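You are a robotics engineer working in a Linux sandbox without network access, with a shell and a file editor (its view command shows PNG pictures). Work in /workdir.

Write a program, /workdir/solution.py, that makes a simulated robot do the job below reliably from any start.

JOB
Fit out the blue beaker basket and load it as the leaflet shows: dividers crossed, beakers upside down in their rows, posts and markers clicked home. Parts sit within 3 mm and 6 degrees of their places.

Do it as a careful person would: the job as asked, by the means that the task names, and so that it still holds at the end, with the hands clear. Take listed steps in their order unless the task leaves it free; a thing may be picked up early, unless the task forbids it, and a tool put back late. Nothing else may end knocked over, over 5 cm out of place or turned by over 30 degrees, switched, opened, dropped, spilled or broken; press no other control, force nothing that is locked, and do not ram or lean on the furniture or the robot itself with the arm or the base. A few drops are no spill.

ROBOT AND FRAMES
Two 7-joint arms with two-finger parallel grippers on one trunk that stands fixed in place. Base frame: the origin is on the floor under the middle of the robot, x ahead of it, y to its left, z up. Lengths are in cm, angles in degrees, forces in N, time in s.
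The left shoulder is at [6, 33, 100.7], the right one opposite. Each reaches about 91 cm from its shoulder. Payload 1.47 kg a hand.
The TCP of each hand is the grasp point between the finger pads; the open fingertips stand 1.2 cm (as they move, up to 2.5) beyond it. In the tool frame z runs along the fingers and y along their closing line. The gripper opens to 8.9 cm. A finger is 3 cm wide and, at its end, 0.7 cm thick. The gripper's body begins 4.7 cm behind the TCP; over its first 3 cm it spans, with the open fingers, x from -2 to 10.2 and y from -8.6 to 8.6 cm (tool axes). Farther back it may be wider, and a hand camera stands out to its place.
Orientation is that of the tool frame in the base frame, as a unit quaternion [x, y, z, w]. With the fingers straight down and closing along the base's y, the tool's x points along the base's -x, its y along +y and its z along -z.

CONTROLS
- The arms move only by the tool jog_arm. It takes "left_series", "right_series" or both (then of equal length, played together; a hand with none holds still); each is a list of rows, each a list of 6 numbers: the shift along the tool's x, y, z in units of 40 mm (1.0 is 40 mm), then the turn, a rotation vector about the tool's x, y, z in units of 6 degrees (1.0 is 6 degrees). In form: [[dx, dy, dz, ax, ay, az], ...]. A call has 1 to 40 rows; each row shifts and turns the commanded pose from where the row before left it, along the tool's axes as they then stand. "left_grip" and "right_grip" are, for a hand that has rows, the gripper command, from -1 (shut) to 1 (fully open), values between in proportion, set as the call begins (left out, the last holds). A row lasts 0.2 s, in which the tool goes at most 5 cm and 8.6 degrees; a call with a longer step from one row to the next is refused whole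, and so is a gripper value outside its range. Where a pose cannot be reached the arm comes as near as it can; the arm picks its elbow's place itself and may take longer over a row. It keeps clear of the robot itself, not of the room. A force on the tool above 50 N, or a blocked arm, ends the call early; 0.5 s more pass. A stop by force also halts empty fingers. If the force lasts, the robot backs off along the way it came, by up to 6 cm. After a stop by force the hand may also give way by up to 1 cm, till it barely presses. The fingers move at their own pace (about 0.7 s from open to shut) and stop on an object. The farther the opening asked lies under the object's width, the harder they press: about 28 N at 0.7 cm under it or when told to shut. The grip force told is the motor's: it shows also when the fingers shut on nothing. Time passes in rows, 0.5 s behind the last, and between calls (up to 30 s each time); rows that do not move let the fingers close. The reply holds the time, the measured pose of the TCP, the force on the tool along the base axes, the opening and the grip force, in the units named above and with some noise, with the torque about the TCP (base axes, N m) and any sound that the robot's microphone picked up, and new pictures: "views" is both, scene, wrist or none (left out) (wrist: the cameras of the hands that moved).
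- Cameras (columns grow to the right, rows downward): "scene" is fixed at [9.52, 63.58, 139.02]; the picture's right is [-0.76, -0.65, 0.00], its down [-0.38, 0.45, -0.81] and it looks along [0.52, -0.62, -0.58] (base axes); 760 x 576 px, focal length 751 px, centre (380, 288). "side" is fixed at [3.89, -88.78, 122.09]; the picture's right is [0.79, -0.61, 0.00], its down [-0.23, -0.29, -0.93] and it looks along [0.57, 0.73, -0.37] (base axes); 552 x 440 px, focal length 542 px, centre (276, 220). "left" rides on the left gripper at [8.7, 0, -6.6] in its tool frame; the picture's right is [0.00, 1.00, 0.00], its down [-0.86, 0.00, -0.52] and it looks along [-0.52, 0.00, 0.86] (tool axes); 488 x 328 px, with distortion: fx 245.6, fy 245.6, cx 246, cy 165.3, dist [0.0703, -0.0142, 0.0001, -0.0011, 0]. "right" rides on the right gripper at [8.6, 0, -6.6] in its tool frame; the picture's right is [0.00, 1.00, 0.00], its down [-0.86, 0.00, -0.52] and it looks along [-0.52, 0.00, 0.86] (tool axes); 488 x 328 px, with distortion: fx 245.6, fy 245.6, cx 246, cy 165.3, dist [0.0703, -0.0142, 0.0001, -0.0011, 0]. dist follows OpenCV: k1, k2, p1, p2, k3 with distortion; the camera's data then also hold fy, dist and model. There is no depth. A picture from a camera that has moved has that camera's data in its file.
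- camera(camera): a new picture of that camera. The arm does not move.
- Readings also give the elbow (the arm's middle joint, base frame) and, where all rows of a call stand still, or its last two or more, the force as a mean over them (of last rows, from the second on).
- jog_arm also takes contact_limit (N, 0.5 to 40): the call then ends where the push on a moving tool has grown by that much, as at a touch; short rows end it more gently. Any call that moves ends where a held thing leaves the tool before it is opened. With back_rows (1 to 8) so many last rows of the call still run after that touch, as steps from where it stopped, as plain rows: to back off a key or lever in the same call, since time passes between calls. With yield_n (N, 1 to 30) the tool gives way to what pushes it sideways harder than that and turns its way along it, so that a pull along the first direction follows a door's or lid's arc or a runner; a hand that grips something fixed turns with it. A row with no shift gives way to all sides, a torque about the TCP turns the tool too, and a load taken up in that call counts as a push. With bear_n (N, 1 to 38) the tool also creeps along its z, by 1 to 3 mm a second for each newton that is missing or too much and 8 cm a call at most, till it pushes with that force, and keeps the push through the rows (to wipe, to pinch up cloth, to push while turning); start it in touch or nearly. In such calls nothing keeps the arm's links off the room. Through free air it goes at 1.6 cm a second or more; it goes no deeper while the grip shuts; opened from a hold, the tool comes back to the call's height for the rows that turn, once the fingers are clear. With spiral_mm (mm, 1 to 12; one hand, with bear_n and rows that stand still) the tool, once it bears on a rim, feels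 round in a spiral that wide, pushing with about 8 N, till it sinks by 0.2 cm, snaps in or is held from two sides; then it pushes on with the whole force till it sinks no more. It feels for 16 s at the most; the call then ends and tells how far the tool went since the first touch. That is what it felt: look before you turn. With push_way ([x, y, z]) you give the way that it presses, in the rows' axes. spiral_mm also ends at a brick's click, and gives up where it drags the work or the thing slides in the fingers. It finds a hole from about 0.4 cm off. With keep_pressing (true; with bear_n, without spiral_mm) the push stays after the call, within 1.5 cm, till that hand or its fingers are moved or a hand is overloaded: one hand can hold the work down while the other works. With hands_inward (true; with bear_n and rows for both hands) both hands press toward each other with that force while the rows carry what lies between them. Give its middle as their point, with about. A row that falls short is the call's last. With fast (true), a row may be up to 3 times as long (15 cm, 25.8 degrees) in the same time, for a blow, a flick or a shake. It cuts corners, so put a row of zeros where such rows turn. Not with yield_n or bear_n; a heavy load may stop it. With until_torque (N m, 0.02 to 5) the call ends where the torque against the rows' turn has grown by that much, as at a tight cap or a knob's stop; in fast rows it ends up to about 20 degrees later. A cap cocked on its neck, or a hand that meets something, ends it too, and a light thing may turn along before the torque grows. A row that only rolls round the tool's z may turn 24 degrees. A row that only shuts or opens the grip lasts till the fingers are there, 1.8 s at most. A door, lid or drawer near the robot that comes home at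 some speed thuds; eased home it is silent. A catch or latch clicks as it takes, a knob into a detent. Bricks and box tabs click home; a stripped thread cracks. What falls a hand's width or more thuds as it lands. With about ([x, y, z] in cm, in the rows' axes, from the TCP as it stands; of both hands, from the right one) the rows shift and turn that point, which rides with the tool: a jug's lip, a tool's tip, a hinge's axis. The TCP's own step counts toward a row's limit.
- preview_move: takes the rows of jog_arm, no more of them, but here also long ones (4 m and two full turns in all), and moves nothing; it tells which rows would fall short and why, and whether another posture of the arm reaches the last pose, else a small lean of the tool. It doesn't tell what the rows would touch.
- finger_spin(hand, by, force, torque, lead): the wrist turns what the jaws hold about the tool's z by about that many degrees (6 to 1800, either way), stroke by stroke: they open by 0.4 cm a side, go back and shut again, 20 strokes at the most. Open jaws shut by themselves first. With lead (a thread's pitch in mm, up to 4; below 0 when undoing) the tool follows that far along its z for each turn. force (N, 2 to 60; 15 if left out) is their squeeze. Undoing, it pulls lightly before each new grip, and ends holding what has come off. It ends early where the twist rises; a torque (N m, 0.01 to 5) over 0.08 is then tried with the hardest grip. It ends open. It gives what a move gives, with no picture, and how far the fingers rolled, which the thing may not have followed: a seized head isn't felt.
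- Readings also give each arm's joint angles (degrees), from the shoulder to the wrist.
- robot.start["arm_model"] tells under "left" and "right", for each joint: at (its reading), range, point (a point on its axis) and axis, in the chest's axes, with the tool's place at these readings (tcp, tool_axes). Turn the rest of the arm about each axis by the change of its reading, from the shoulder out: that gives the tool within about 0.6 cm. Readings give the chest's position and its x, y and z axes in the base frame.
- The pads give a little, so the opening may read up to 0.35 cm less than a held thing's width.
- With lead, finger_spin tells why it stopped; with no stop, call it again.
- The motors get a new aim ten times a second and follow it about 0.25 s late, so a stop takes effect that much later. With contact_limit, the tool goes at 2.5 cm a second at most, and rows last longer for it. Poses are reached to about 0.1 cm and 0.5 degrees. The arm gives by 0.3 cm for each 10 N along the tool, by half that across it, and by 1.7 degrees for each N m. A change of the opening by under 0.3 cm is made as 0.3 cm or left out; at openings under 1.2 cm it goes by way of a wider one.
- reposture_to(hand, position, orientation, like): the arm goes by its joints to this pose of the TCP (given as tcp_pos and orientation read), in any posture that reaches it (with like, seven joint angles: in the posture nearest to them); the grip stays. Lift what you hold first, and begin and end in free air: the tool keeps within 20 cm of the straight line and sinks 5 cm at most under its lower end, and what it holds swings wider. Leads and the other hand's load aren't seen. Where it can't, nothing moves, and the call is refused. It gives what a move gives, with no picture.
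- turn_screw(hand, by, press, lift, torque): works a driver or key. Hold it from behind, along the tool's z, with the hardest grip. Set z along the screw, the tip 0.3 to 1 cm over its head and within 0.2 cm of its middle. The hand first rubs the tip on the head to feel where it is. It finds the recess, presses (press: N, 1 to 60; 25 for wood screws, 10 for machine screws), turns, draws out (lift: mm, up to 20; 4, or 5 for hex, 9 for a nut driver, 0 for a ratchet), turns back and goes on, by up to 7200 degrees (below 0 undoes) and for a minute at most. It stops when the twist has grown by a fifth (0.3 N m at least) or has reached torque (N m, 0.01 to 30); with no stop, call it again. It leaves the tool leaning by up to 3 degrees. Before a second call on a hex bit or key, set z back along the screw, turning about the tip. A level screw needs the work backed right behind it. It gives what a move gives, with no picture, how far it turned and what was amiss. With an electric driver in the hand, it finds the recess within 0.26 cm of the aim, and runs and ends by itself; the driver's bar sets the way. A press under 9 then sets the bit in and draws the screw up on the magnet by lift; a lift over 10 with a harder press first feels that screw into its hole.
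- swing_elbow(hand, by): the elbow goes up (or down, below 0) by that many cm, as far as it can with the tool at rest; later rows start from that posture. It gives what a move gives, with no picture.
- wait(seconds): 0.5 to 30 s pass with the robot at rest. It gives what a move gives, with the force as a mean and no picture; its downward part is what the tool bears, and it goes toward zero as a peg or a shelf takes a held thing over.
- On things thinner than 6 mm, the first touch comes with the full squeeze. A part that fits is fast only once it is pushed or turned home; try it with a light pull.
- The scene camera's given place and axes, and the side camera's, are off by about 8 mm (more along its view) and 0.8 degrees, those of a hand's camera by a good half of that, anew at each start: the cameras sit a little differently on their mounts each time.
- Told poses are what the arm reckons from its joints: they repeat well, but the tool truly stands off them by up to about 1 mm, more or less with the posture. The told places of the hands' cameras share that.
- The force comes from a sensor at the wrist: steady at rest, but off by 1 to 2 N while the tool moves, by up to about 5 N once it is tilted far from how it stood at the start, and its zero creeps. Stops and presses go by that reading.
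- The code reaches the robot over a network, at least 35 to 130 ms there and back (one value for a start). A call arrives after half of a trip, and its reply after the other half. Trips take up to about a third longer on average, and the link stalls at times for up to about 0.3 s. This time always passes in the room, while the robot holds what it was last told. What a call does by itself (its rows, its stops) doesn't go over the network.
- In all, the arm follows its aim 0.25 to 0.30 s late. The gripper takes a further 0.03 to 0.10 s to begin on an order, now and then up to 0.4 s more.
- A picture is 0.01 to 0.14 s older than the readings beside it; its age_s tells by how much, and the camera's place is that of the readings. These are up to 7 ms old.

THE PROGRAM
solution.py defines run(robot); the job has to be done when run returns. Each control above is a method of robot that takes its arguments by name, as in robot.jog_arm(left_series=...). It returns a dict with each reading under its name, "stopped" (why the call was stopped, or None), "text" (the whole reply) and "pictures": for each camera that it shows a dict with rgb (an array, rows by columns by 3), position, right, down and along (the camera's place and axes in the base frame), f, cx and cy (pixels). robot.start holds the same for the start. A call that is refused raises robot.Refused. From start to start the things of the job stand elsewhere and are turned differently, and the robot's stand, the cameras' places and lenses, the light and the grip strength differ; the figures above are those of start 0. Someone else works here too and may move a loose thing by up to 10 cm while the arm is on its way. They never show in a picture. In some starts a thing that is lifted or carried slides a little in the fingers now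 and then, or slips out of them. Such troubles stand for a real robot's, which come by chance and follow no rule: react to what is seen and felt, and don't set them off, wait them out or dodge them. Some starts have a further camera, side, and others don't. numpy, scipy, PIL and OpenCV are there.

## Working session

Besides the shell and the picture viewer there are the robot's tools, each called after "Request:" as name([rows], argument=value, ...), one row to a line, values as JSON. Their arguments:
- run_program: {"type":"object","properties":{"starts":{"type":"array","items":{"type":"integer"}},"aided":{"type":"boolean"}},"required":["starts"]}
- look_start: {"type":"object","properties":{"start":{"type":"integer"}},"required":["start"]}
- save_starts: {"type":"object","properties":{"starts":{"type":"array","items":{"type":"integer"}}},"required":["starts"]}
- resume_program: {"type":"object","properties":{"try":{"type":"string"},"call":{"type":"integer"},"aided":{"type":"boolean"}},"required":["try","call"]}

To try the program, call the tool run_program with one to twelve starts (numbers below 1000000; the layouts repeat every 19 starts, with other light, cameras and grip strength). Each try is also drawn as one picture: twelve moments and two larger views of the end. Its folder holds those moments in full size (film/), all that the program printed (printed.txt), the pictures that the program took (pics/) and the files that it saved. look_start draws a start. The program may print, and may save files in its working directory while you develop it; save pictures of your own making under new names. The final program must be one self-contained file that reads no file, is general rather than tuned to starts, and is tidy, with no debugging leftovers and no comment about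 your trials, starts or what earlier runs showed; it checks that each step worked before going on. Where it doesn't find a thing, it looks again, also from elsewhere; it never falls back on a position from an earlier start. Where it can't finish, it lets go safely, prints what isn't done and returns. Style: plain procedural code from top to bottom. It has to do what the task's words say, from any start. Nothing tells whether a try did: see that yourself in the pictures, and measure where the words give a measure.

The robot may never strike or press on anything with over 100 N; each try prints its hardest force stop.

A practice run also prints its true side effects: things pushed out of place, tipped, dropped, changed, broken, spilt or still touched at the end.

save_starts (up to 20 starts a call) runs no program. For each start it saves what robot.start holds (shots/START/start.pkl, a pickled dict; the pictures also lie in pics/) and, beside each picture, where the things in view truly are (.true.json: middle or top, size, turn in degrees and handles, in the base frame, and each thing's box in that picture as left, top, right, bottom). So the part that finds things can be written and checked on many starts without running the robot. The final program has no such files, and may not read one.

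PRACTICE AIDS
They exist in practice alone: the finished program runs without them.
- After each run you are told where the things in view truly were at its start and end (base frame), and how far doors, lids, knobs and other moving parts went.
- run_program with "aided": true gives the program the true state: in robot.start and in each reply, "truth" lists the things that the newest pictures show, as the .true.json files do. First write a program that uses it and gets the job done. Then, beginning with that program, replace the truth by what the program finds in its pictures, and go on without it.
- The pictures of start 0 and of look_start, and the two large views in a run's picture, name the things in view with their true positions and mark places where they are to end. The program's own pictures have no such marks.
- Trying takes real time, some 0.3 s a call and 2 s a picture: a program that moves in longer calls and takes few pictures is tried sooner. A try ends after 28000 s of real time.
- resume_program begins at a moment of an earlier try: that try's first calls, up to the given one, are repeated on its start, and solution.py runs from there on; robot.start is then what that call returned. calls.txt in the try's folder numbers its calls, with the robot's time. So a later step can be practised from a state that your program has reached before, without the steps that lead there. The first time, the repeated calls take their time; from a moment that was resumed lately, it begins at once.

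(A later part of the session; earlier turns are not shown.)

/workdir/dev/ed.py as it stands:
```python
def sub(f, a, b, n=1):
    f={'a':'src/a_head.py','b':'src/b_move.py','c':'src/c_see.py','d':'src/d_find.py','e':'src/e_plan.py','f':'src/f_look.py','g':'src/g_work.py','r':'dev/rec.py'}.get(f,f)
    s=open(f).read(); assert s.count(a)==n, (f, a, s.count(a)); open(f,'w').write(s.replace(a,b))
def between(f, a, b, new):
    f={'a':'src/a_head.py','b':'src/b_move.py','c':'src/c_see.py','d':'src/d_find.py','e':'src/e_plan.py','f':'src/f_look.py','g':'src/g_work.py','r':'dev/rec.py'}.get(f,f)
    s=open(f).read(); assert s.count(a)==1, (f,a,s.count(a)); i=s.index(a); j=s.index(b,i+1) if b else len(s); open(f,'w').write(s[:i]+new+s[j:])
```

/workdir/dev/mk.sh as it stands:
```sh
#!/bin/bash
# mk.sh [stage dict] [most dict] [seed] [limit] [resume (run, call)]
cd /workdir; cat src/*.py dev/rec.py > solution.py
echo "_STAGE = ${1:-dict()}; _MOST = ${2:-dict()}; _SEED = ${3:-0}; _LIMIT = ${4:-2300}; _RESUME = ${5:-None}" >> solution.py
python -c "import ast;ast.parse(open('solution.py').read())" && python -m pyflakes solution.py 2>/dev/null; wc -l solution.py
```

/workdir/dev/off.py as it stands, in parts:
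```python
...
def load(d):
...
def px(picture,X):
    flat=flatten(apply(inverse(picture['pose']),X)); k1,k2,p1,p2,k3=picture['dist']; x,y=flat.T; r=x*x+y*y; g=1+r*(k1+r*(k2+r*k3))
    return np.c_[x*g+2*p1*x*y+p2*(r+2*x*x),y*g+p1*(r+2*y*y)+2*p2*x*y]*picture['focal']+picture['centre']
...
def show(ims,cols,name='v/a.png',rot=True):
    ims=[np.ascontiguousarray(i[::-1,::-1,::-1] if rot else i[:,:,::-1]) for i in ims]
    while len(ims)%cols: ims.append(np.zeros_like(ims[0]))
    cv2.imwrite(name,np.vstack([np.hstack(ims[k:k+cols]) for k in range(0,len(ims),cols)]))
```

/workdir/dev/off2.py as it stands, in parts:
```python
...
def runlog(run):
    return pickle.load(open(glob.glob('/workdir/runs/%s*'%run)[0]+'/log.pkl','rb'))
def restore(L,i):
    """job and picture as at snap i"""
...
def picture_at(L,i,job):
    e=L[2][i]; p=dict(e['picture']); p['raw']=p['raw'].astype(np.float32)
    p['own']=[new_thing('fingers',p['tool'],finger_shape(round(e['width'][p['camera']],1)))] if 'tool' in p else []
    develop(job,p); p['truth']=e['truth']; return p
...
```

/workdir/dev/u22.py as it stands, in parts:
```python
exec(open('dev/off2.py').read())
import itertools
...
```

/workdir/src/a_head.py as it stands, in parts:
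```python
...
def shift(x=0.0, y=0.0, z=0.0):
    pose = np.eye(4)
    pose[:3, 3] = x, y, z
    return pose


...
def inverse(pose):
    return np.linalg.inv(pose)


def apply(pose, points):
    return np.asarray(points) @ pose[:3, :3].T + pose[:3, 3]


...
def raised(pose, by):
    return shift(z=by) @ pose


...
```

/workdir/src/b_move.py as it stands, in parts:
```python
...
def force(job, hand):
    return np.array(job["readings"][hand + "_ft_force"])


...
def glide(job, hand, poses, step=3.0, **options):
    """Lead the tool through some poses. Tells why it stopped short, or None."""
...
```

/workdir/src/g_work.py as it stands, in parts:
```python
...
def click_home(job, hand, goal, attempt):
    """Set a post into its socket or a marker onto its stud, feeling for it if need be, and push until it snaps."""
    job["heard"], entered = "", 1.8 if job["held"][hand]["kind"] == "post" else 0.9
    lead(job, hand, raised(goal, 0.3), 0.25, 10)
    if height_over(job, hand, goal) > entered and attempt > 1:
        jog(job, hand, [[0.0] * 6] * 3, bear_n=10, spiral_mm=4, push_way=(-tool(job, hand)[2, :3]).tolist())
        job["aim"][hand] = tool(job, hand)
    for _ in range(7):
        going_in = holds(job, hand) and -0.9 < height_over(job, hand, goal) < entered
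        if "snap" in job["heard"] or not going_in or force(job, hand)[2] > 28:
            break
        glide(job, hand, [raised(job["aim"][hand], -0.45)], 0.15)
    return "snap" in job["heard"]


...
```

View /workdir/v/a.png

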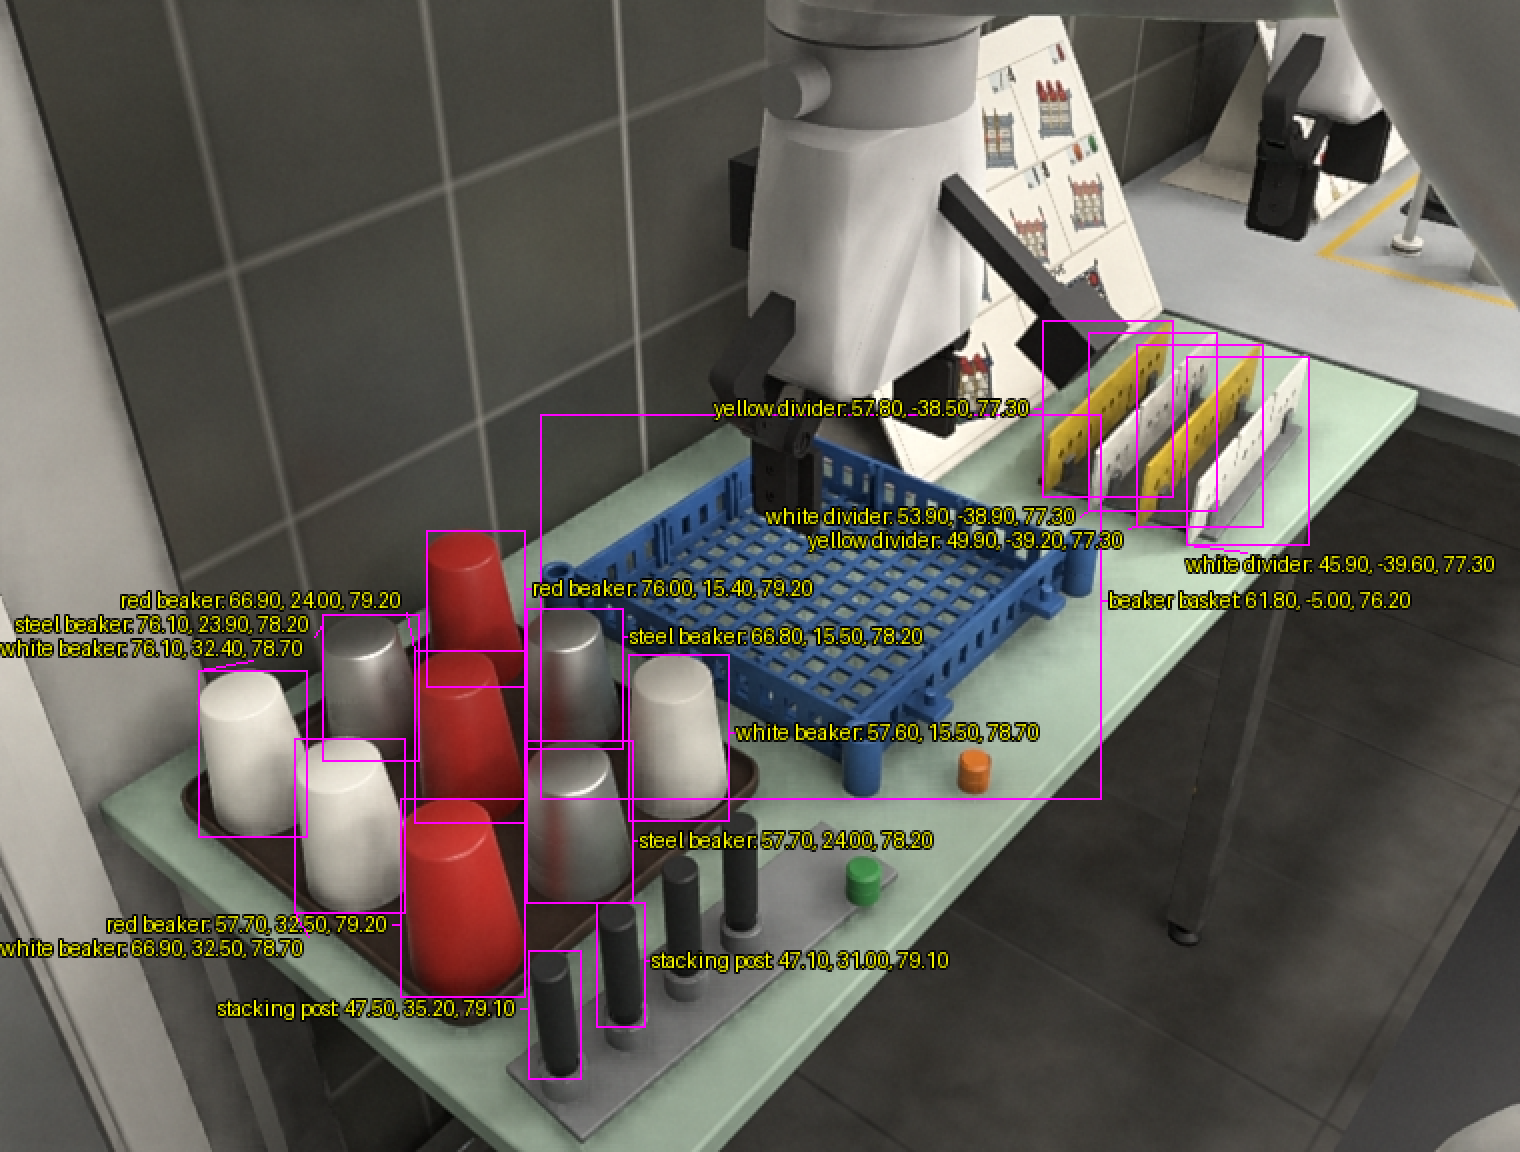

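```bash
cd /workdir && python - <<'EOF'
exec(open('dev/ed.py').read())
sub('g','''        glide(job, hand, [raised(job["aim"][hand], -0.45)], 0.15)
''','''        glide(job, hand, [shift(*0.035 * force(job, hand)[:2], -0.45) @ job["aim"][hand]], 0.15)
''')
sub('g','''feeling for it if need be, and push until it snaps."""''','''feeling for it if need be, and push until it snaps.
    The hand gives way sideways, so as not to drag the basket along."""''')
EOF
cat > dev/u23.py <<'EOF'
exec(open('dev/off2.py').read())
seen={}
for d in sorted(glob.glob('runs/01[3-7]*'))[::-1]:
    k=int(d.split('start')[1])%19
    if k in seen: continue
    L=pickle.load(open(d+'/log.pkl','rb'))
    i0=next(i for i,e in enumerate(L[2]) if e['who']=='take'); job,_=restore(L,i0)
    leaf=[t for t in job['things'] if t['kind']=='leaflet'][0]['pose']
    v,u=np.mgrid[0:200,0:280]; s=1-v/200
    X=apply(leaf,np.c_[(14.4*s).ravel(),(-42.4*u/280).ravel(),(26.7*s).ravel()])
    best=None
    for i in range(i0):
        p=picture_at(L,i,job); loc=apply(inverse(p['pose']),X)
        if loc[:,2].min()<1: continue
        q=px(p,X); ok=((q>0)&(q<(487,327))).all(1)&(np.abs(loc[:,0]/loc[:,2])<1.1)
        sc=ok[(v.ravel()>70)].mean()
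        if best is None or sc>best[0]: best=sc,cv2.remap(p['raw'],*[q[:,c].reshape(200,280).astype(np.float32) for c in (0,1)],cv2.INTER_CUBIC)
    im=cv2.resize(np.clip(best[1],0,255).astype(np.uint8),None,fx=1.6,fy=1.6,interpolation=cv2.INTER_CUBIC); cv2.putText(im,str(k),(5,20),0,.7,(255,0,0),2); seen[k]=im
show([seen[k] for k in sorted(seen)],4,rot=False)
EOF
python dev/u23.py; dev/mk.sh
```

```text
2184 solution.py
```

View /workdir/v/a.png

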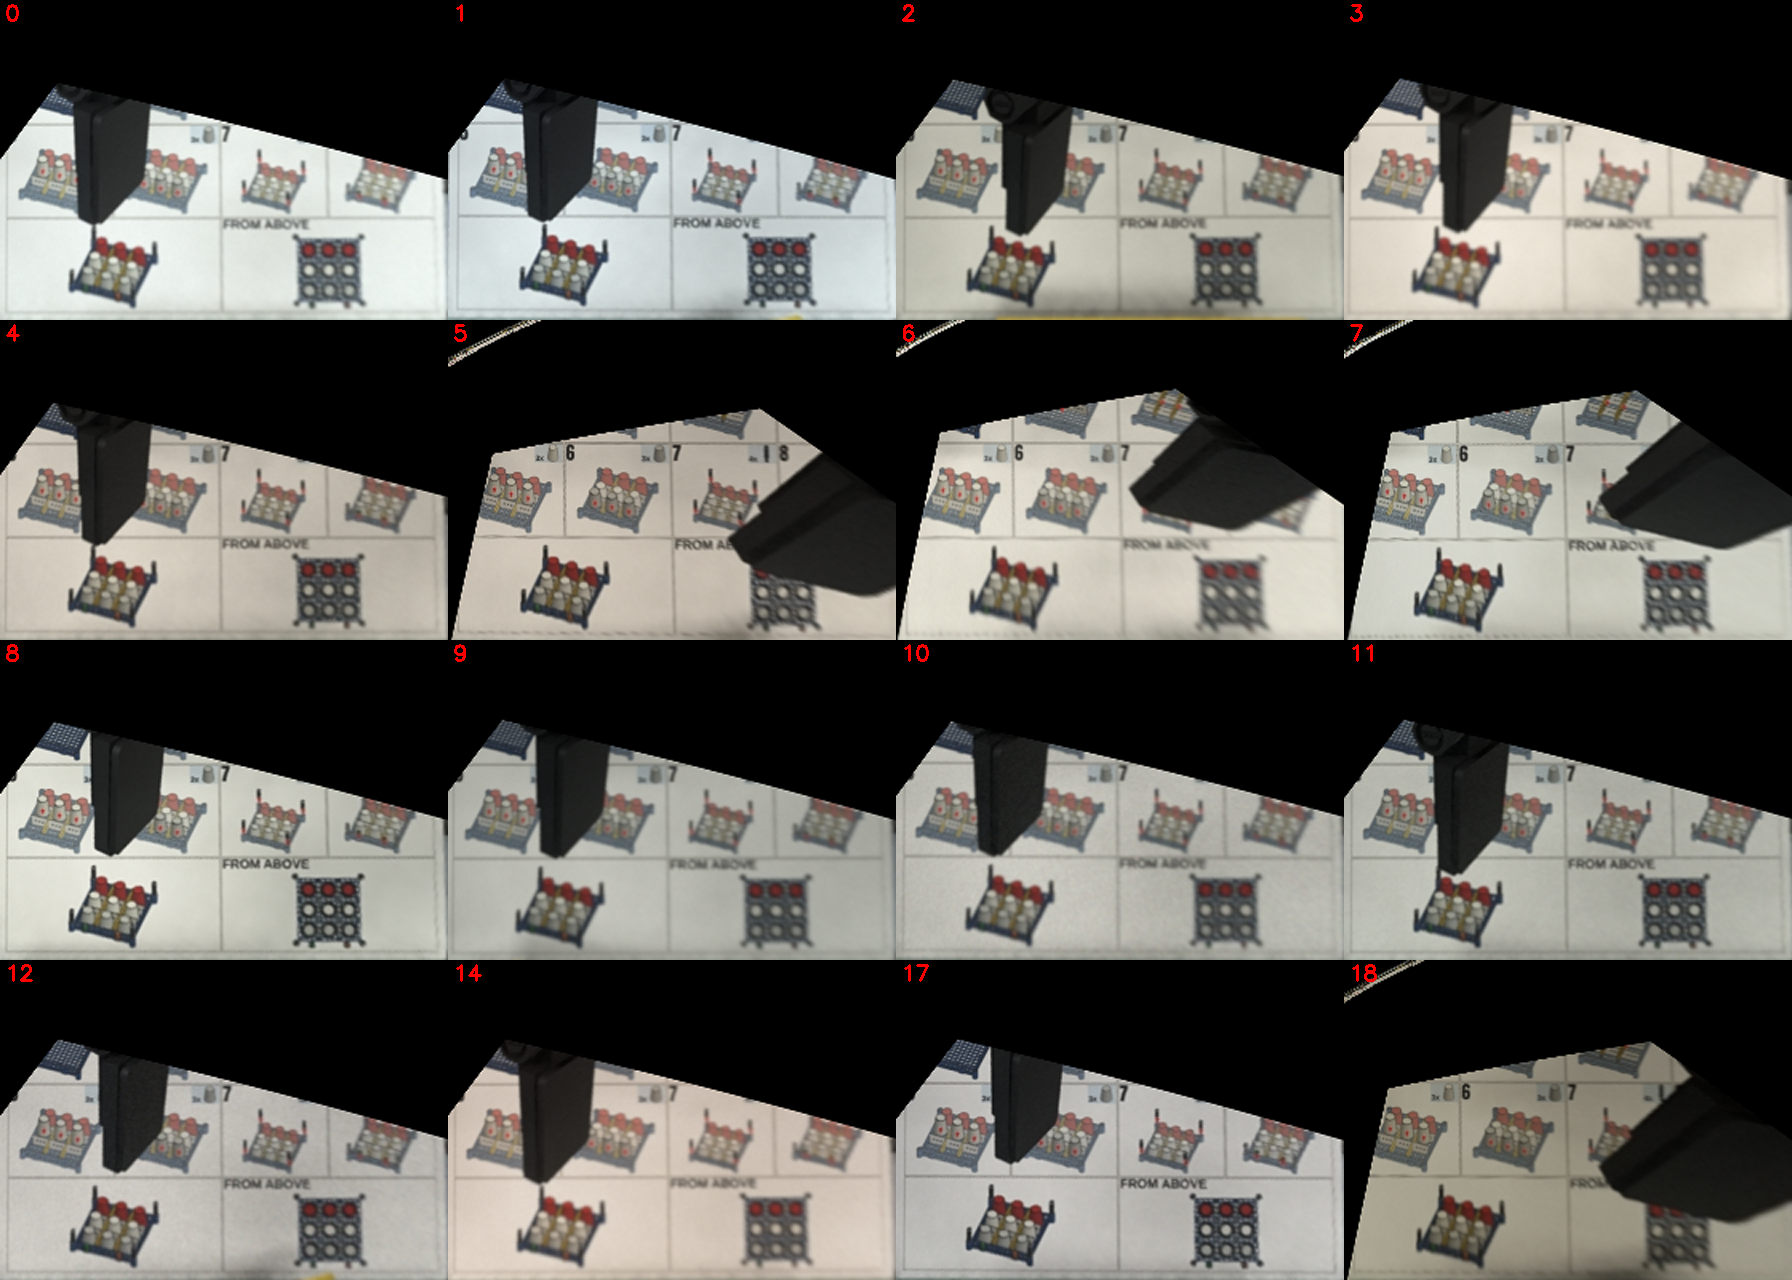

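Request:
run_program(starts=[32,34,54,21,22,23,26,27,28,29,49,33], aided=true)

```text
start 32: the program ran to its end; ended at 764 s after 497 calls; force stops 0; side effects: none; picture: runs/018_start32/film.png
truly, at the start (base frame, cm): beaker basket middle [51.8, 10.0, 76.2], turned -90.0 degrees; yellow divider middle [50.1, -24.7, 77.3], turned -96.0 degrees; white divider middle [46.1, -24.3, 77.3], turned -96.0 degrees; yellow divider middle [42.1, -24.0, 77.3], turned -96.0 degrees; white divider middle [38.2, -23.6, 77.3], turned -96.0 degrees; red beaker middle [57.6, 39.5, 79.2], turned 90.0 degrees; red beaker middle [48.4, 48.0, 79.2], turned 90.0 degrees; red beaker middle [66.8, 31.0, 79.2], turned 90.0 degrees; white beaker middle [48.4, 31.0, 78.7], turned 90.0 degrees; white beaker middle [66.8, 48.0, 78.7], turned 90.0 degrees; white beaker middle [57.6, 48.0, 78.7], turned 90.0 degrees; steel beaker middle [66.8, 39.5, 78.2], turned 90.0 degrees; steel beaker middle [57.6, 31.0, 78.2], turned 90.0 degrees; steel beaker middle [48.4, 39.5, 78.2], turned 90.0 degrees; stacking post middle [35.4, 50.3, 79.1], turned 99.0 degrees; stacking post middle [36.0, 46.1, 79.1], turned 99.0 degrees
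truly, at the end (base frame, cm): beaker basket middle [51.6, 10.1, 76.2], turned -89.0 degrees; yellow divider middle [52.0, 6.1, 77.2], turned 1.0 degrees; white divider middle [47.9, 10.0, 77.2], turned -89.0 degrees; yellow divider middle [51.9, 14.1, 77.2], turned 1.0 degrees; white divider middle [55.9, 10.1, 77.2], turned -89.0 degrees; red beaker middle [60.0, 2.3, 79.3], turned 52.0 degrees; red beaker middle [59.9, 10.3, 79.3], turned 50.0 degrees; red beaker middle [59.8, 18.3, 79.3], turned 80.0 degrees; white beaker middle [51.9, 2.1, 78.8], turned 61.0 degrees; white beaker middle [51.8, 18.1, 78.8], turned 61.0 degrees; white beaker middle [51.8, 10.2, 78.8], turned 50.0 degrees; steel beaker middle [43.7, 18.0, 78.3], turned 61.0 degrees; steel beaker middle [44.0, 2.0, 78.3], turned 51.0 degrees; steel beaker middle [43.8, 10.0, 78.3], turned 54.0 degrees; stacking post middle [38.6, 23.1, 80.5], turned 49.0 degrees; stacking post middle [38.9, -3.2, 80.5], turned 29.0 degrees
The basket is fitted out and loaded.
err mm 1100111221111--11
cpu 59 real 871 pics 68

start 34: the program ran to its end; ended at 779 s after 487 calls; force stops 0; side effects: none; picture: runs/018_start34/film.png
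truly, at the start (base frame, cm): beaker basket middle [51.8, 5.0, 76.2], turned -90.0 degrees; yellow divider middle [48.5, -30.5, 77.3], turned -105.0 degrees; white divider middle [44.7, -29.5, 77.3], turned -105.0 degrees; yellow divider middle [40.8, -28.5, 77.3], turned -105.0 degrees; white divider middle [36.9, -27.5, 77.3], turned -105.0 degrees; red beaker middle [57.9, 34.2, 79.2], turned 88.0 degrees; red beaker middle [49.0, 43.0, 79.2], turned 88.0 degrees; red beaker middle [66.9, 25.5, 79.2], turned 88.0 degrees; white beaker middle [48.5, 26.0, 78.7], turned 88.0 degrees; white beaker middle [67.3, 42.5, 78.7], turned 88.0 degrees; white beaker middle [58.2, 42.7, 78.7], turned 88.0 degrees; steel beaker middle [67.1, 34.0, 78.2], turned 88.0 degrees; steel beaker middle [57.7, 25.7, 78.2], turned 88.0 degrees; steel beaker middle [48.7, 34.5, 78.2], turned 88.0 degrees; stacking post middle [37.5, 44.7, 79.1], turned 89.0 degrees; stacking post middle [37.4, 40.5, 79.1], turned 89.0 degrees
truly, at the end (base frame, cm): beaker basket middle [51.7, 5.1, 76.2], turned -90.0 degrees; yellow divider middle [52.0, 1.1, 77.2], turned 0.0 degrees; white divider middle [48.0, 5.1, 77.2], turned -90.0 degrees; yellow divider middle [52.0, 9.1, 77.2], turned 0.0 degrees; white divider middle [56.0, 5.1, 77.2], turned -90.0 degrees; red beaker middle [60.0, -2.8, 79.3], turned 48.0 degrees; red beaker middle [60.0, 5.0, 79.3], turned 48.0 degrees; red beaker middle [60.0, 13.2, 79.3], turned 79.0 degrees; white beaker middle [52.0, -2.8, 78.8], turned 59.0 degrees; white beaker middle [51.9, 13.1, 78.8], turned 58.0 degrees; white beaker middle [52.0, 5.0, 78.8], turned 48.0 degrees; steel beaker middle [43.9, 13.0, 78.3], turned 64.0 degrees; steel beaker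 middle [43.9, -3.0, 78.3], turned 44.0 degrees; steel beaker middle [44.0, 5.2, 78.3], turned 48.0 degrees; stacking post middle [65.1, -8.0, 80.5], turned 80.0 degrees; stacking post middle [38.8, 18.3, 80.5], turned 49.0 degrees
The basket is fitted out and loaded.
err mm 11111211121121--1
cpu 58 real 902 pics 69

start 54: the program ran to its end; ended at 790 s after 503 calls; force stops 0; side effects: none; picture: runs/018_start54/film.png
truly, at the start (base frame, cm): beaker basket middle [51.8, -10.0, 76.2], turned -90.0 degrees; yellow divider middle [48.6, -47.1, 77.3], turned -107.0 degrees; white divider middle [44.8, -46.0, 77.3], turned -107.0 degrees; yellow divider middle [41.0, -44.8, 77.3], turned -107.0 degrees; white divider middle [37.2, -43.6, 77.3], turned -107.0 degrees; red beaker middle [57.6, 19.5, 79.2], turned 90.0 degrees; red beaker middle [48.4, 28.0, 79.2], turned 90.0 degrees; red beaker middle [66.8, 11.0, 79.2], turned 90.0 degrees; white beaker middle [48.4, 11.0, 78.7], turned 90.0 degrees; white beaker middle [66.8, 28.0, 78.7], turned 90.0 degrees; white beaker middle [57.6, 28.0, 78.7], turned 90.0 degrees; steel beaker middle [66.8, 19.5, 78.2], turned 90.0 degrees; steel beaker middle [57.6, 11.0, 78.2], turned 90.0 degrees; steel beaker middle [48.4, 19.5, 78.2], turned 90.0 degrees; stacking post middle [37.7, 29.5, 79.1], turned 90.0 degrees; stacking post middle [37.7, 25.3, 79.1], turned 90.0 degrees
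truly, at the end (base frame, cm): beaker basket middle [51.6, -10.1, 76.2], turned -89.0 degrees; yellow divider middle [51.9, -6.1, 77.2], turned 1.0 degrees; white divider middle [47.9, -10.1, 77.2], turned -89.0 degrees; yellow divider middle [51.9, -14.1, 77.2], turned 1.0 degrees; white divider middle [55.9, -10.0, 77.2], turned -89.0 degrees; red beaker middle [59.9, -10.0, 79.3], turned 60.0 degrees; red beaker middle [60.0, -2.0, 79.3], turned 60.0 degrees; red beaker middle [60.1, -17.9, 79.3], turned 72.0 degrees; white beaker middle [52.1, -18.2, 78.8], turned 61.0 degrees; white beaker middle [51.8, -2.0, 78.8], turned 61.0 degrees; white beaker middle [52.0, -10.1, 78.8], turned 50.0 degrees; steel beaker middle [43.7, -2.1, 78.3], turned 61.0 degrees; steel beaker middle [43.9, -18.2, 78.3], turned 71.0 degrees; steel beaker middle [43.9, -10.1, 78.3], turned 71.0 degrees; stacking post middle [65.2, -23.1, 80.5], turned 11.0 degrees; stacking post middle [38.7, 3.0, 80.5], turned 60.0 degrees
The basket is fitted out and loaded.
err mm 11101121112112--2
cpu 62 real 919 pics 68

start 21: the program ran to its end; ended at 871 s after 543 calls; force stops 0; side effects: none; picture: runs/018_start21/film.png
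truly, at the start (base frame, cm): beaker basket middle [56.8, 5.0, 76.2], turned -90.0 degrees; yellow divider middle [56.2, -31.9, 77.3], turned -90.0 degrees; white divider middle [52.2, -31.9, 77.3], turned -90.0 degrees; yellow divider middle [48.2, -31.9, 77.3], turned -90.0 degrees; white divider middle [44.2, -31.9, 77.3], turned -90.0 degrees; red beaker middle [62.6, 34.5, 79.2], turned 90.0 degrees; red beaker middle [53.4, 43.0, 79.2], turned 90.0 degrees; red beaker middle [71.8, 26.0, 79.2], turned 90.0 degrees; white beaker middle [53.4, 26.0, 78.7], turned 90.0 degrees; white beaker middle [71.8, 43.0, 78.7], turned 90.0 degrees; white beaker middle [62.6, 43.0, 78.7], turned 90.0 degrees; steel beaker middle [71.8, 34.5, 78.2], turned 90.0 degrees; steel beaker middle [62.6, 26.0, 78.2], turned 90.0 degrees; steel beaker middle [53.4, 34.5, 78.2], turned 90.0 degrees; stacking post middle [44.0, 45.0, 79.1], turned 91.0 degrees; stacking post middle [44.1, 40.8, 79.1], turned 91.0 degrees
truly, at the end (base frame, cm): beaker basket middle [56.6, 4.7, 76.2], turned -90.0 degrees; yellow divider middle [56.9, 0.6, 77.2], turned 0.0 degrees; white divider middle [53.0, 4.6, 77.2], turned -90.0 degrees; yellow divider middle [57.0, 8.6, 77.2], turned 0.0 degrees; white divider middle [61.0, 4.6, 77.2], turned -90.0 degrees; red beaker middle [64.9, 4.8, 79.3], turned 65.0 degrees; red beaker middle [65.0, 12.8, 79.3], turned 60.0 degrees; red beaker middle [65.0, -3.4, 79.3], turned 63.0 degrees; white beaker middle [57.0, -3.5, 78.8], turned 65.0 degrees; white beaker middle [56.8, 12.6, 78.8], turned 59.0 degrees; white beaker middle [57.0, 4.6, 78.8], turned 54.0 degrees; steel beaker middle [48.9, 12.7, 78.3], turned 57.0 degrees; steel beaker middle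 [48.9, -3.3, 78.3], turned 60.0 degrees; steel beaker middle [48.9, 4.5, 78.3], turned 46.0 degrees; stacking post middle [70.1, -8.5, 80.5], turned 59.0 degrees; stacking post middle [43.8, 17.8, 80.5], turned 62.0 degrees
white beaker: lost
The basket is fitted out and loaded.
err mm 11111112111111--1
cpu 62 real 929 pics 78

start 22: the program ran to its end; ended at 779 s after 493 calls; force stops 0; side effects: none; picture: runs/018_start22/film.png
truly, at the start (base frame, cm): beaker basket middle [51.8, 5.0, 76.2], turned -90.0 degrees; yellow divider middle [47.3, -25.1, 77.3], turned -81.0 degrees; white divider middle [43.4, -25.7, 77.3], turned -81.0 degrees; yellow divider middle [39.4, -26.3, 77.3], turned -81.0 degrees; white divider middle [35.5, -26.9, 77.3], turned -81.0 degrees; red beaker middle [57.6, 34.5, 79.2], turned 90.0 degrees; red beaker middle [48.4, 43.0, 79.2], turned 90.0 degrees; red beaker middle [66.8, 26.0, 79.2], turned 90.0 degrees; white beaker middle [48.4, 26.0, 78.7], turned 90.0 degrees; white beaker middle [66.8, 43.0, 78.7], turned 90.0 degrees; white beaker middle [57.6, 43.0, 78.7], turned 90.0 degrees; steel beaker middle [66.8, 34.5, 78.2], turned 90.0 degrees; steel beaker middle [57.6, 26.0, 78.2], turned 90.0 degrees; steel beaker middle [48.4, 34.5, 78.2], turned 90.0 degrees; stacking post middle [39.0, 44.6, 79.1], turned 87.0 degrees; stacking post middle [38.8, 40.4, 79.1], turned 87.0 degrees
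truly, at the end (base frame, cm): beaker basket middle [51.6, 4.6, 76.2], turned -89.0 degrees; yellow divider middle [52.0, 0.6, 77.2], turned 1.0 degrees; white divider middle [55.9, 4.7, 77.2], turned -89.0 degrees; yellow divider middle [51.9, 8.6, 77.2], turned 1.0 degrees; white divider middle [47.9, 4.5, 77.2], turned -89.0 degrees; red beaker middle [60.1, -3.2, 79.3], turned 51.0 degrees; red beaker middle [60.0, 4.7, 79.3], turned 51.0 degrees; red beaker middle [59.8, 12.7, 79.3], turned 81.0 degrees; white beaker middle [52.0, -3.4, 78.8], turned 61.0 degrees; white beaker middle [51.7, 12.6, 78.8], turned 65.0 degrees; white beaker middle [51.9, 4.7, 78.8], turned 51.0 degrees; steel beaker middle [43.8, 12.5, 78.3], turned 60.0 degrees; steel beaker middle [43.9, -3.6, 78.3], turned 50.0 degrees; steel beaker middle [43.8, 4.6, 78.3], turned 51.0 degrees; stacking post middle [65.2, -8.3, 80.5], turned 69.0 degrees; stacking post middle [38.6, 17.6, 80.5], turned 48.0 degrees
The basket is fitted out and loaded.
err mm 11001111111201--1
cpu 58 real 896 pics 68

start 23: the program ran to its end; ended at 954 s after 591 calls; force stops 0; side effects: none; picture: runs/018_start23/film.png
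truly, at the start (base frame, cm): beaker basket middle [51.8, 5.0, 76.2], turned -90.0 degrees; yellow divider middle [47.1, -26.9, 77.3], turned -89.0 degrees; white divider middle [43.1, -26.9, 77.3], turned -89.0 degrees; yellow divider middle [39.1, -27.0, 77.3], turned -89.0 degrees; white divider middle [35.1, -27.0, 77.3], turned -89.0 degrees; red beaker middle [57.1, 34.2, 79.2], turned 92.0 degrees; red beaker middle [47.5, 42.3, 79.2], turned 92.0 degrees; red beaker middle [66.6, 26.1, 79.2], turned 92.0 degrees; white beaker middle [48.3, 25.3, 78.7], turned 92.0 degrees; white beaker middle [65.9, 43.1, 78.7], turned 92.0 degrees; white beaker middle [56.7, 42.7, 78.7], turned 92.0 degrees; steel beaker middle [66.3, 34.6, 78.2], turned 92.0 degrees; steel beaker middle [57.4, 25.7, 78.2], turned 92.0 degrees; steel beaker middle [47.9, 33.8, 78.2], turned 92.0 degrees; stacking post middle [37.7, 44.5, 79.1], turned 90.0 degrees; stacking post middle [37.7, 40.3, 79.1], turned 90.0 degrees
truly, at the end (base frame, cm): beaker basket middle [51.8, 5.1, 76.2], turned -89.0 degrees; yellow divider middle [52.2, 1.1, 77.2], turned 1.0 degrees; white divider middle [56.2, 5.1, 77.2], turned -89.0 degrees; yellow divider middle [52.1, 9.1, 77.2], turned 1.0 degrees; white divider middle [48.2, 5.0, 77.2], turned -89.0 degrees; red beaker middle [60.2, -2.8, 79.3], turned 54.0 degrees; red beaker middle [60.1, 5.2, 79.3], turned 53.0 degrees; red beaker middle [60.1, 13.1, 79.3], turned 84.0 degrees; white beaker middle [52.1, -2.9, 78.8], turned 64.0 degrees; white beaker middle [51.9, 13.1, 78.8], turned 51.0 degrees; white beaker middle [51.9, 5.1, 78.8], turned 52.0 degrees; steel beaker middle [43.9, 13.0, 78.3], turned 63.0 degrees; steel beaker middle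 [44.2, -3.1, 78.3], turned -46.0 degrees; steel beaker middle [44.0, 5.0, 78.3], turned 53.0 degrees; stacking post middle [65.4, -7.9, 80.5], turned 60.0 degrees; stacking post middle [38.8, 18.1, 80.5], turned 51.0 degrees
steel beaker: not where it was seen
The basket is fitted out and loaded.
err mm 11001121210001--1
cpu 76 real 1067 pics 89

start 26: the program ran to its end; ended at 894 s after 577 calls; force stops 0; side effects: none; picture: runs/018_start26/film.png
truly, at the start (base frame, cm): beaker basket middle [61.8, 5.0, 76.2], turned -90.0 degrees; yellow divider middle [59.0, -31.0, 77.3], turned -89.0 degrees; white divider middle [55.0, -31.1, 77.3], turned -89.0 degrees; yellow divider middle [51.0, -31.2, 77.3], turned -89.0 degrees; white divider middle [47.0, -31.3, 77.3], turned -89.0 degrees; red beaker middle [68.4, 34.9, 79.2], turned 91.0 degrees; red beaker middle [59.1, 43.3, 79.2], turned 91.0 degrees; red beaker middle [77.6, 26.5, 79.2], turned 91.0 degrees; white beaker middle [59.2, 26.3, 78.7], turned 91.0 degrees; white beaker middle [77.5, 43.5, 78.7], turned 91.0 degrees; white beaker middle [68.3, 43.4, 78.7], turned 91.0 degrees; steel beaker middle [77.6, 35.0, 78.2], turned 91.0 degrees; steel beaker middle [68.4, 26.4, 78.2], turned 91.0 degrees; steel beaker middle [59.2, 34.8, 78.2], turned 91.0 degrees; stacking post middle [48.8, 43.6, 79.1], turned 89.0 degrees; stacking post middle [48.8, 39.4, 79.1], turned 89.0 degrees
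truly, at the end (base frame, cm): beaker basket middle [61.9, 4.9, 76.2], turned -90.0 degrees; yellow divider middle [62.3, 0.9, 77.2], turned 0.0 degrees; white divider middle [66.3, 4.9, 77.2], turned -90.0 degrees; yellow divider middle [62.3, 8.9, 77.2], turned 0.0 degrees; white divider middle [58.3, 4.9, 77.2], turned -90.0 degrees; red beaker middle [70.5, 5.0, 79.3], turned 61.0 degrees; red beaker middle [70.3, 12.9, 79.3], turned 60.0 degrees; red beaker middle [70.3, -3.0, 79.3], turned 75.0 degrees; white beaker middle [62.3, -3.1, 78.8], turned 62.0 degrees; white beaker middle [62.1, 13.0, 78.8], turned 70.0 degrees; white beaker middle [62.3, 4.9, 78.8], turned 55.0 degrees; steel beaker middle [54.2, 12.9, 78.3], turned 62.0 degrees; steel beaker middle [54.2, -3.2, 78.3], turned 61.0 degrees; steel beaker middle [54.2, 4.9, 78.3], turned 61.0 degrees; stacking post middle [75.5, -8.2, 80.5], turned 109.0 degrees; stacking post middle [49.1, 18.0, 80.5], turned 59.0 degrees
steel beaker: lost
The basket is fitted out and loaded.
err mm 00002211120011--1
cpu 62 real 1025 pics 82

start 27: the program ran to its end; ended at 758 s after 504 calls; force stops 0; side effects: none; picture: runs/018_start27/film.png
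truly, at the start (base frame, cm): beaker basket middle [51.8, 5.0, 76.2], turned -90.0 degrees; yellow divider middle [49.0, -23.7, 77.3], turned -88.0 degrees; white divider middle [45.0, -23.9, 77.3], turned -88.0 degrees; yellow divider middle [41.0, -24.0, 77.3], turned -88.0 degrees; white divider middle [37.0, -24.1, 77.3], turned -88.0 degrees; red beaker middle [57.8, 34.4, 79.2], turned 90.0 degrees; red beaker middle [48.6, 42.9, 79.2], turned 90.0 degrees; red beaker middle [67.0, 25.9, 79.2], turned 90.0 degrees; white beaker middle [48.6, 25.9, 78.7], turned 90.0 degrees; white beaker middle [67.0, 42.9, 78.7], turned 90.0 degrees; white beaker middle [57.8, 42.9, 78.7], turned 90.0 degrees; steel beaker middle [67.0, 34.4, 78.2], turned 90.0 degrees; steel beaker middle [57.8, 25.9, 78.2], turned 90.0 degrees; steel beaker middle [48.6, 34.4, 78.2], turned 90.0 degrees; stacking post middle [37.7, 44.9, 79.1], turned 88.0 degrees; stacking post middle [37.5, 40.7, 79.1], turned 88.0 degrees
truly, at the end (base frame, cm): beaker basket middle [51.6, 4.8, 76.2], turned -90.0 degrees; yellow divider middle [52.0, 0.8, 77.2], turned 0.0 degrees; white divider middle [55.9, 4.8, 77.2], turned -90.0 degrees; yellow divider middle [52.0, 8.8, 77.2], turned 0.0 degrees; white divider middle [48.0, 4.8, 77.2], turned -90.0 degrees; red beaker middle [60.0, -3.3, 79.3], turned 51.0 degrees; red beaker middle [60.0, 4.8, 79.3], turned 49.0 degrees; red beaker middle [60.0, 13.0, 79.3], turned 80.0 degrees; white beaker middle [51.8, -3.2, 78.8], turned 61.0 degrees; white beaker middle [52.0, 12.8, 78.8], turned 61.0 degrees; white beaker middle [51.9, 4.8, 78.8], turned 50.0 degrees; steel beaker middle [43.9, 12.8, 78.3], turned 60.0 degrees; steel beaker middle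 [43.8, -3.2, 78.3], turned 50.0 degrees; steel beaker middle [43.8, 4.9, 78.3], turned 54.0 degrees; stacking post middle [65.1, -8.4, 80.5], turned 68.0 degrees; stacking post middle [38.8, 17.9, 80.5], turned 48.0 degrees
The basket is fitted out and loaded.
err mm 00001022111110--1
cpu 57 real 872 pics 71

start 28: the program ran to its end; ended at 1086 s after 634 calls; force stops 0; side effects: none; picture: runs/018_start28/film.png
truly, at the start (base frame, cm): beaker basket middle [51.8, 10.0, 76.2], turned -90.0 degrees; yellow divider middle [48.0, -23.9, 77.3], turned -105.0 degrees; white divider middle [44.1, -22.9, 77.3], turned -105.0 degrees; yellow divider middle [40.3, -21.8, 77.3], turned -105.0 degrees; white divider middle [36.4, -20.8, 77.3], turned -105.0 degrees; red beaker middle [57.6, 39.5, 79.2], turned 90.0 degrees; red beaker middle [48.4, 48.0, 79.2], turned 90.0 degrees; red beaker middle [66.8, 31.0, 79.2], turned 90.0 degrees; white beaker middle [48.4, 31.0, 78.7], turned 90.0 degrees; white beaker middle [66.8, 48.0, 78.7], turned 90.0 degrees; white beaker middle [57.6, 48.0, 78.7], turned 90.0 degrees; steel beaker middle [66.8, 39.5, 78.2], turned 90.0 degrees; steel beaker middle [57.6, 31.0, 78.2], turned 90.0 degrees; steel beaker middle [48.4, 39.5, 78.2], turned 90.0 degrees; stacking post middle [37.7, 49.5, 79.1], turned 90.0 degrees; stacking post middle [37.7, 45.3, 79.1], turned 90.0 degrees
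truly, at the end (base frame, cm): beaker basket middle [51.8, 9.8, 76.2], turned -90.0 degrees; yellow divider middle [52.2, 5.8, 77.2], turned 0.0 degrees; white divider middle [48.2, 9.8, 77.2], turned -90.0 degrees; yellow divider middle [52.1, 13.8, 77.2], turned 0.0 degrees; white divider middle [56.2, 9.8, 77.2], turned -90.0 degrees; red beaker middle [60.3, 1.9, 79.3], turned 50.0 degrees; red beaker middle [60.4, 9.8, 79.3], turned 51.0 degrees; red beaker middle [60.2, 18.0, 79.3], turned 82.0 degrees; white beaker middle [52.1, 1.7, 78.8], turned 60.0 degrees; white beaker middle [52.1, 17.9, 78.8], turned 61.0 degrees; white beaker middle [52.1, 9.7, 78.8], turned 49.0 degrees; steel beaker middle [44.1, 17.7, 78.3], turned 60.0 degrees; steel beaker middle [44.1, 1.7, 78.3], turned 50.0 degrees; steel beaker middle [44.0, 9.8, 78.3], turned 51.0 degrees; stacking post middle [65.4, -3.2, 80.5], turned 73.0 degrees; stacking post middle [38.9, 22.9, 80.5], turned 51.0 degrees
green marker: laid down
The basket is fitted out and loaded.
err mm 11102221111122--1
cpu 92 real 1191 pics 92

start 29: the program ran to its end; ended at 867 s after 547 calls; force stops 0; side effects: none; picture: runs/018_start29/film.png
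truly, at the start (base frame, cm): beaker basket middle [61.8, 10.0, 76.2], turned -90.0 degrees; yellow divider middle [57.3, -19.5, 77.3], turned -82.0 degrees; white divider middle [53.3, -20.0, 77.3], turned -82.0 degrees; yellow divider middle [49.3, -20.6, 77.3], turned -82.0 degrees; white divider middle [45.4, -21.2, 77.3], turned -82.0 degrees; red beaker middle [67.6, 39.5, 79.2], turned 90.0 degrees; red beaker middle [58.4, 48.0, 79.2], turned 90.0 degrees; red beaker middle [76.8, 31.0, 79.2], turned 90.0 degrees; white beaker middle [58.4, 31.0, 78.7], turned 90.0 degrees; white beaker middle [76.8, 48.0, 78.7], turned 90.0 degrees; white beaker middle [67.6, 48.0, 78.7], turned 90.0 degrees; steel beaker middle [76.8, 39.5, 78.2], turned 90.0 degrees; steel beaker middle [67.6, 31.0, 78.2], turned 90.0 degrees; steel beaker middle [58.4, 39.5, 78.2], turned 90.0 degrees; stacking post middle [48.4, 50.1, 79.1], turned 89.0 degrees; stacking post middle [48.3, 45.9, 79.1], turned 89.0 degrees
truly, at the end (base frame, cm): beaker basket middle [61.7, 10.1, 76.2], turned -90.0 degrees; yellow divider middle [62.1, 6.1, 77.2], turned 0.0 degrees; white divider middle [58.1, 10.1, 77.2], turned -90.0 degrees; yellow divider middle [62.1, 14.1, 77.2], turned 0.0 degrees; white divider middle [66.1, 10.1, 77.2], turned -90.0 degrees; red beaker middle [70.0, 10.1, 79.3], turned 59.0 degrees; red beaker middle [70.0, 18.1, 79.3], turned 60.0 degrees; red beaker middle [70.2, 2.0, 79.3], turned 70.0 degrees; white beaker middle [62.1, 18.2, 78.8], turned 79.0 degrees; white beaker middle [62.0, 10.1, 78.8], turned 60.0 degrees; white beaker middle [62.1, 2.1, 78.8], turned 50.0 degrees; steel beaker middle [54.0, 18.1, 78.3], turned 99.0 degrees; steel beaker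 middle [54.0, 2.1, 78.3], turned 64.0 degrees; steel beaker middle [54.1, 10.0, 78.3], turned 60.0 degrees; stacking post middle [75.2, -3.0, 80.5], turned 70.0 degrees; stacking post middle [48.9, 23.2, 80.5], turned 68.0 degrees
white beaker: lost
The basket is fitted out and loaded.
err mm 00001011111101--1
cpu 66 real 992 pics 79

start 49: the program ran to its end; ended at 1702 s after 921 calls; force stops 0; side effects: none; picture: runs/018_start49/film.png
truly, at the start (base frame, cm): beaker basket middle [66.8, 0.0, 76.2], turned -90.0 degrees; yellow divider middle [63.4, -37.9, 77.3], turned -98.0 degrees; white divider middle [59.4, -37.4, 77.3], turned -98.0 degrees; yellow divider middle [55.5, -36.8, 77.3], turned -98.0 degrees; white divider middle [51.5, -36.2, 77.3], turned -98.0 degrees; red beaker middle [73.1, 28.5, 79.2], turned 90.0 degrees; red beaker middle [64.0, 37.0, 79.2], turned 90.0 degrees; red beaker middle [82.3, 20.0, 79.2], turned 90.0 degrees; white beaker middle [63.9, 20.0, 78.7], turned 90.0 degrees; white beaker middle [82.4, 37.0, 78.7], turned 90.0 degrees; white beaker middle [73.2, 37.0, 78.7], turned 90.0 degrees; steel beaker middle [82.3, 28.5, 78.2], turned 90.0 degrees; steel beaker middle [73.1, 20.0, 78.2], turned 90.0 degrees; steel beaker middle [63.9, 28.5, 78.2], turned 90.0 degrees; stacking post middle [52.7, 39.5, 79.1], turned 90.0 degrees; stacking post middle [52.7, 35.3, 79.1], turned 90.0 degrees
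truly, at the end (base frame, cm): beaker basket middle [67.6, -0.3, 76.2], turned -89.0 degrees; yellow divider middle [68.0, -4.3, 77.2], turned 1.0 degrees; white divider middle [71.9, -0.3, 77.2], turned -89.0 degrees; yellow divider middle [67.9, 3.7, 77.2], turned 1.0 degrees; white divider middle [63.9, -0.4, 77.2], turned -89.0 degrees; red beaker middle [76.1, -8.3, 79.3], turned 61.0 degrees; red beaker middle [75.9, -0.2, 79.3], turned 61.0 degrees; red beaker middle [75.8, 7.8, 79.3], turned 80.0 degrees; white beaker middle [68.0, -8.3, 78.8], turned 70.0 degrees; white beaker middle [67.7, 7.7, 78.8], turned 71.0 degrees; white beaker middle [67.9, -0.3, 78.8], turned 60.0 degrees; steel beaker middle [59.7, 7.6, 78.3], turned 71.0 degrees; steel beaker middle [59.9, -8.3, 78.3], turned 62.0 degrees; steel beaker middle [59.8, -0.3, 78.3], turned 61.0 degrees; stacking post middle [54.6, 12.7, 80.5], turned 61.0 degrees; stacking post middle [54.9, -13.6, 80.5], turned 41.0 degrees
green marker: no click
green marker: no click
green marker: laid down
green marker: laid down
The basket is fitted out and loaded.
err mm 1100111111011--11
cpu 148 real 1632 pics 144

start 33: the program ran to its end; ended at 805 s after 501 calls; force stops 0; side effects: none; picture: runs/018_start33/film.png
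truly, at the start (base frame, cm): beaker basket middle [56.8, 0.0, 76.2], turned -90.0 degrees; yellow divider middle [52.0, -35.1, 77.3], turned -79.0 degrees; white divider middle [48.1, -35.8, 77.3], turned -79.0 degrees; yellow divider middle [44.2, -36.6, 77.3], turned -79.0 degrees; white divider middle [40.2, -37.3, 77.3], turned -79.0 degrees; red beaker middle [61.8, 29.2, 79.2], turned 89.0 degrees; red beaker middle [52.7, 37.9, 79.2], turned 89.0 degrees; red beaker middle [70.8, 20.5, 79.2], turned 89.0 degrees; white beaker middle [52.4, 20.9, 78.7], turned 89.0 degrees; white beaker middle [71.1, 37.5, 78.7], turned 89.0 degrees; white beaker middle [61.9, 37.7, 78.7], turned 89.0 degrees; steel beaker middle [71.0, 29.0, 78.2], turned 89.0 degrees; steel beaker middle [61.6, 20.7, 78.2], turned 89.0 degrees; steel beaker middle [52.6, 29.4, 78.2], turned 89.0 degrees; stacking post middle [42.7, 39.5, 79.1], turned 90.0 degrees; stacking post middle [42.7, 35.3, 79.1], turned 90.0 degrees
truly, at the end (base frame, cm): beaker basket middle [56.7, 0.0, 76.2], turned -90.0 degrees; yellow divider middle [57.1, -4.1, 77.2], turned 0.0 degrees; white divider middle [53.1, 0.0, 77.2], turned -90.0 degrees; yellow divider middle [57.1, 4.0, 77.2], turned 0.0 degrees; white divider middle [61.1, 0.0, 77.2], turned -90.0 degrees; red beaker middle [65.1, 0.1, 79.3], turned 59.0 degrees; red beaker middle [64.9, 8.1, 79.3], turned 59.0 degrees; red beaker middle [65.0, -7.9, 79.3], turned 69.0 degrees; white beaker middle [57.1, -8.0, 78.8], turned 60.0 degrees; white beaker middle [56.9, 8.2, 78.8], turned 59.0 degrees; white beaker middle [57.0, 0.0, 78.8], turned 49.0 degrees; steel beaker middle [49.0, 7.9, 78.3], turned 60.0 degrees; steel beaker middle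 [49.1, -8.1, 78.3], turned 59.0 degrees; steel beaker middle [49.0, 0.0, 78.3], turned 60.0 degrees; stacking post middle [43.9, 13.1, 80.5], turned 51.0 degrees; stacking post middle [44.0, -13.2, 80.5], turned 40.0 degrees
The basket is fitted out and loaded.
err mm 0000211112101--11
cpu 64 real 939 pics 69
```

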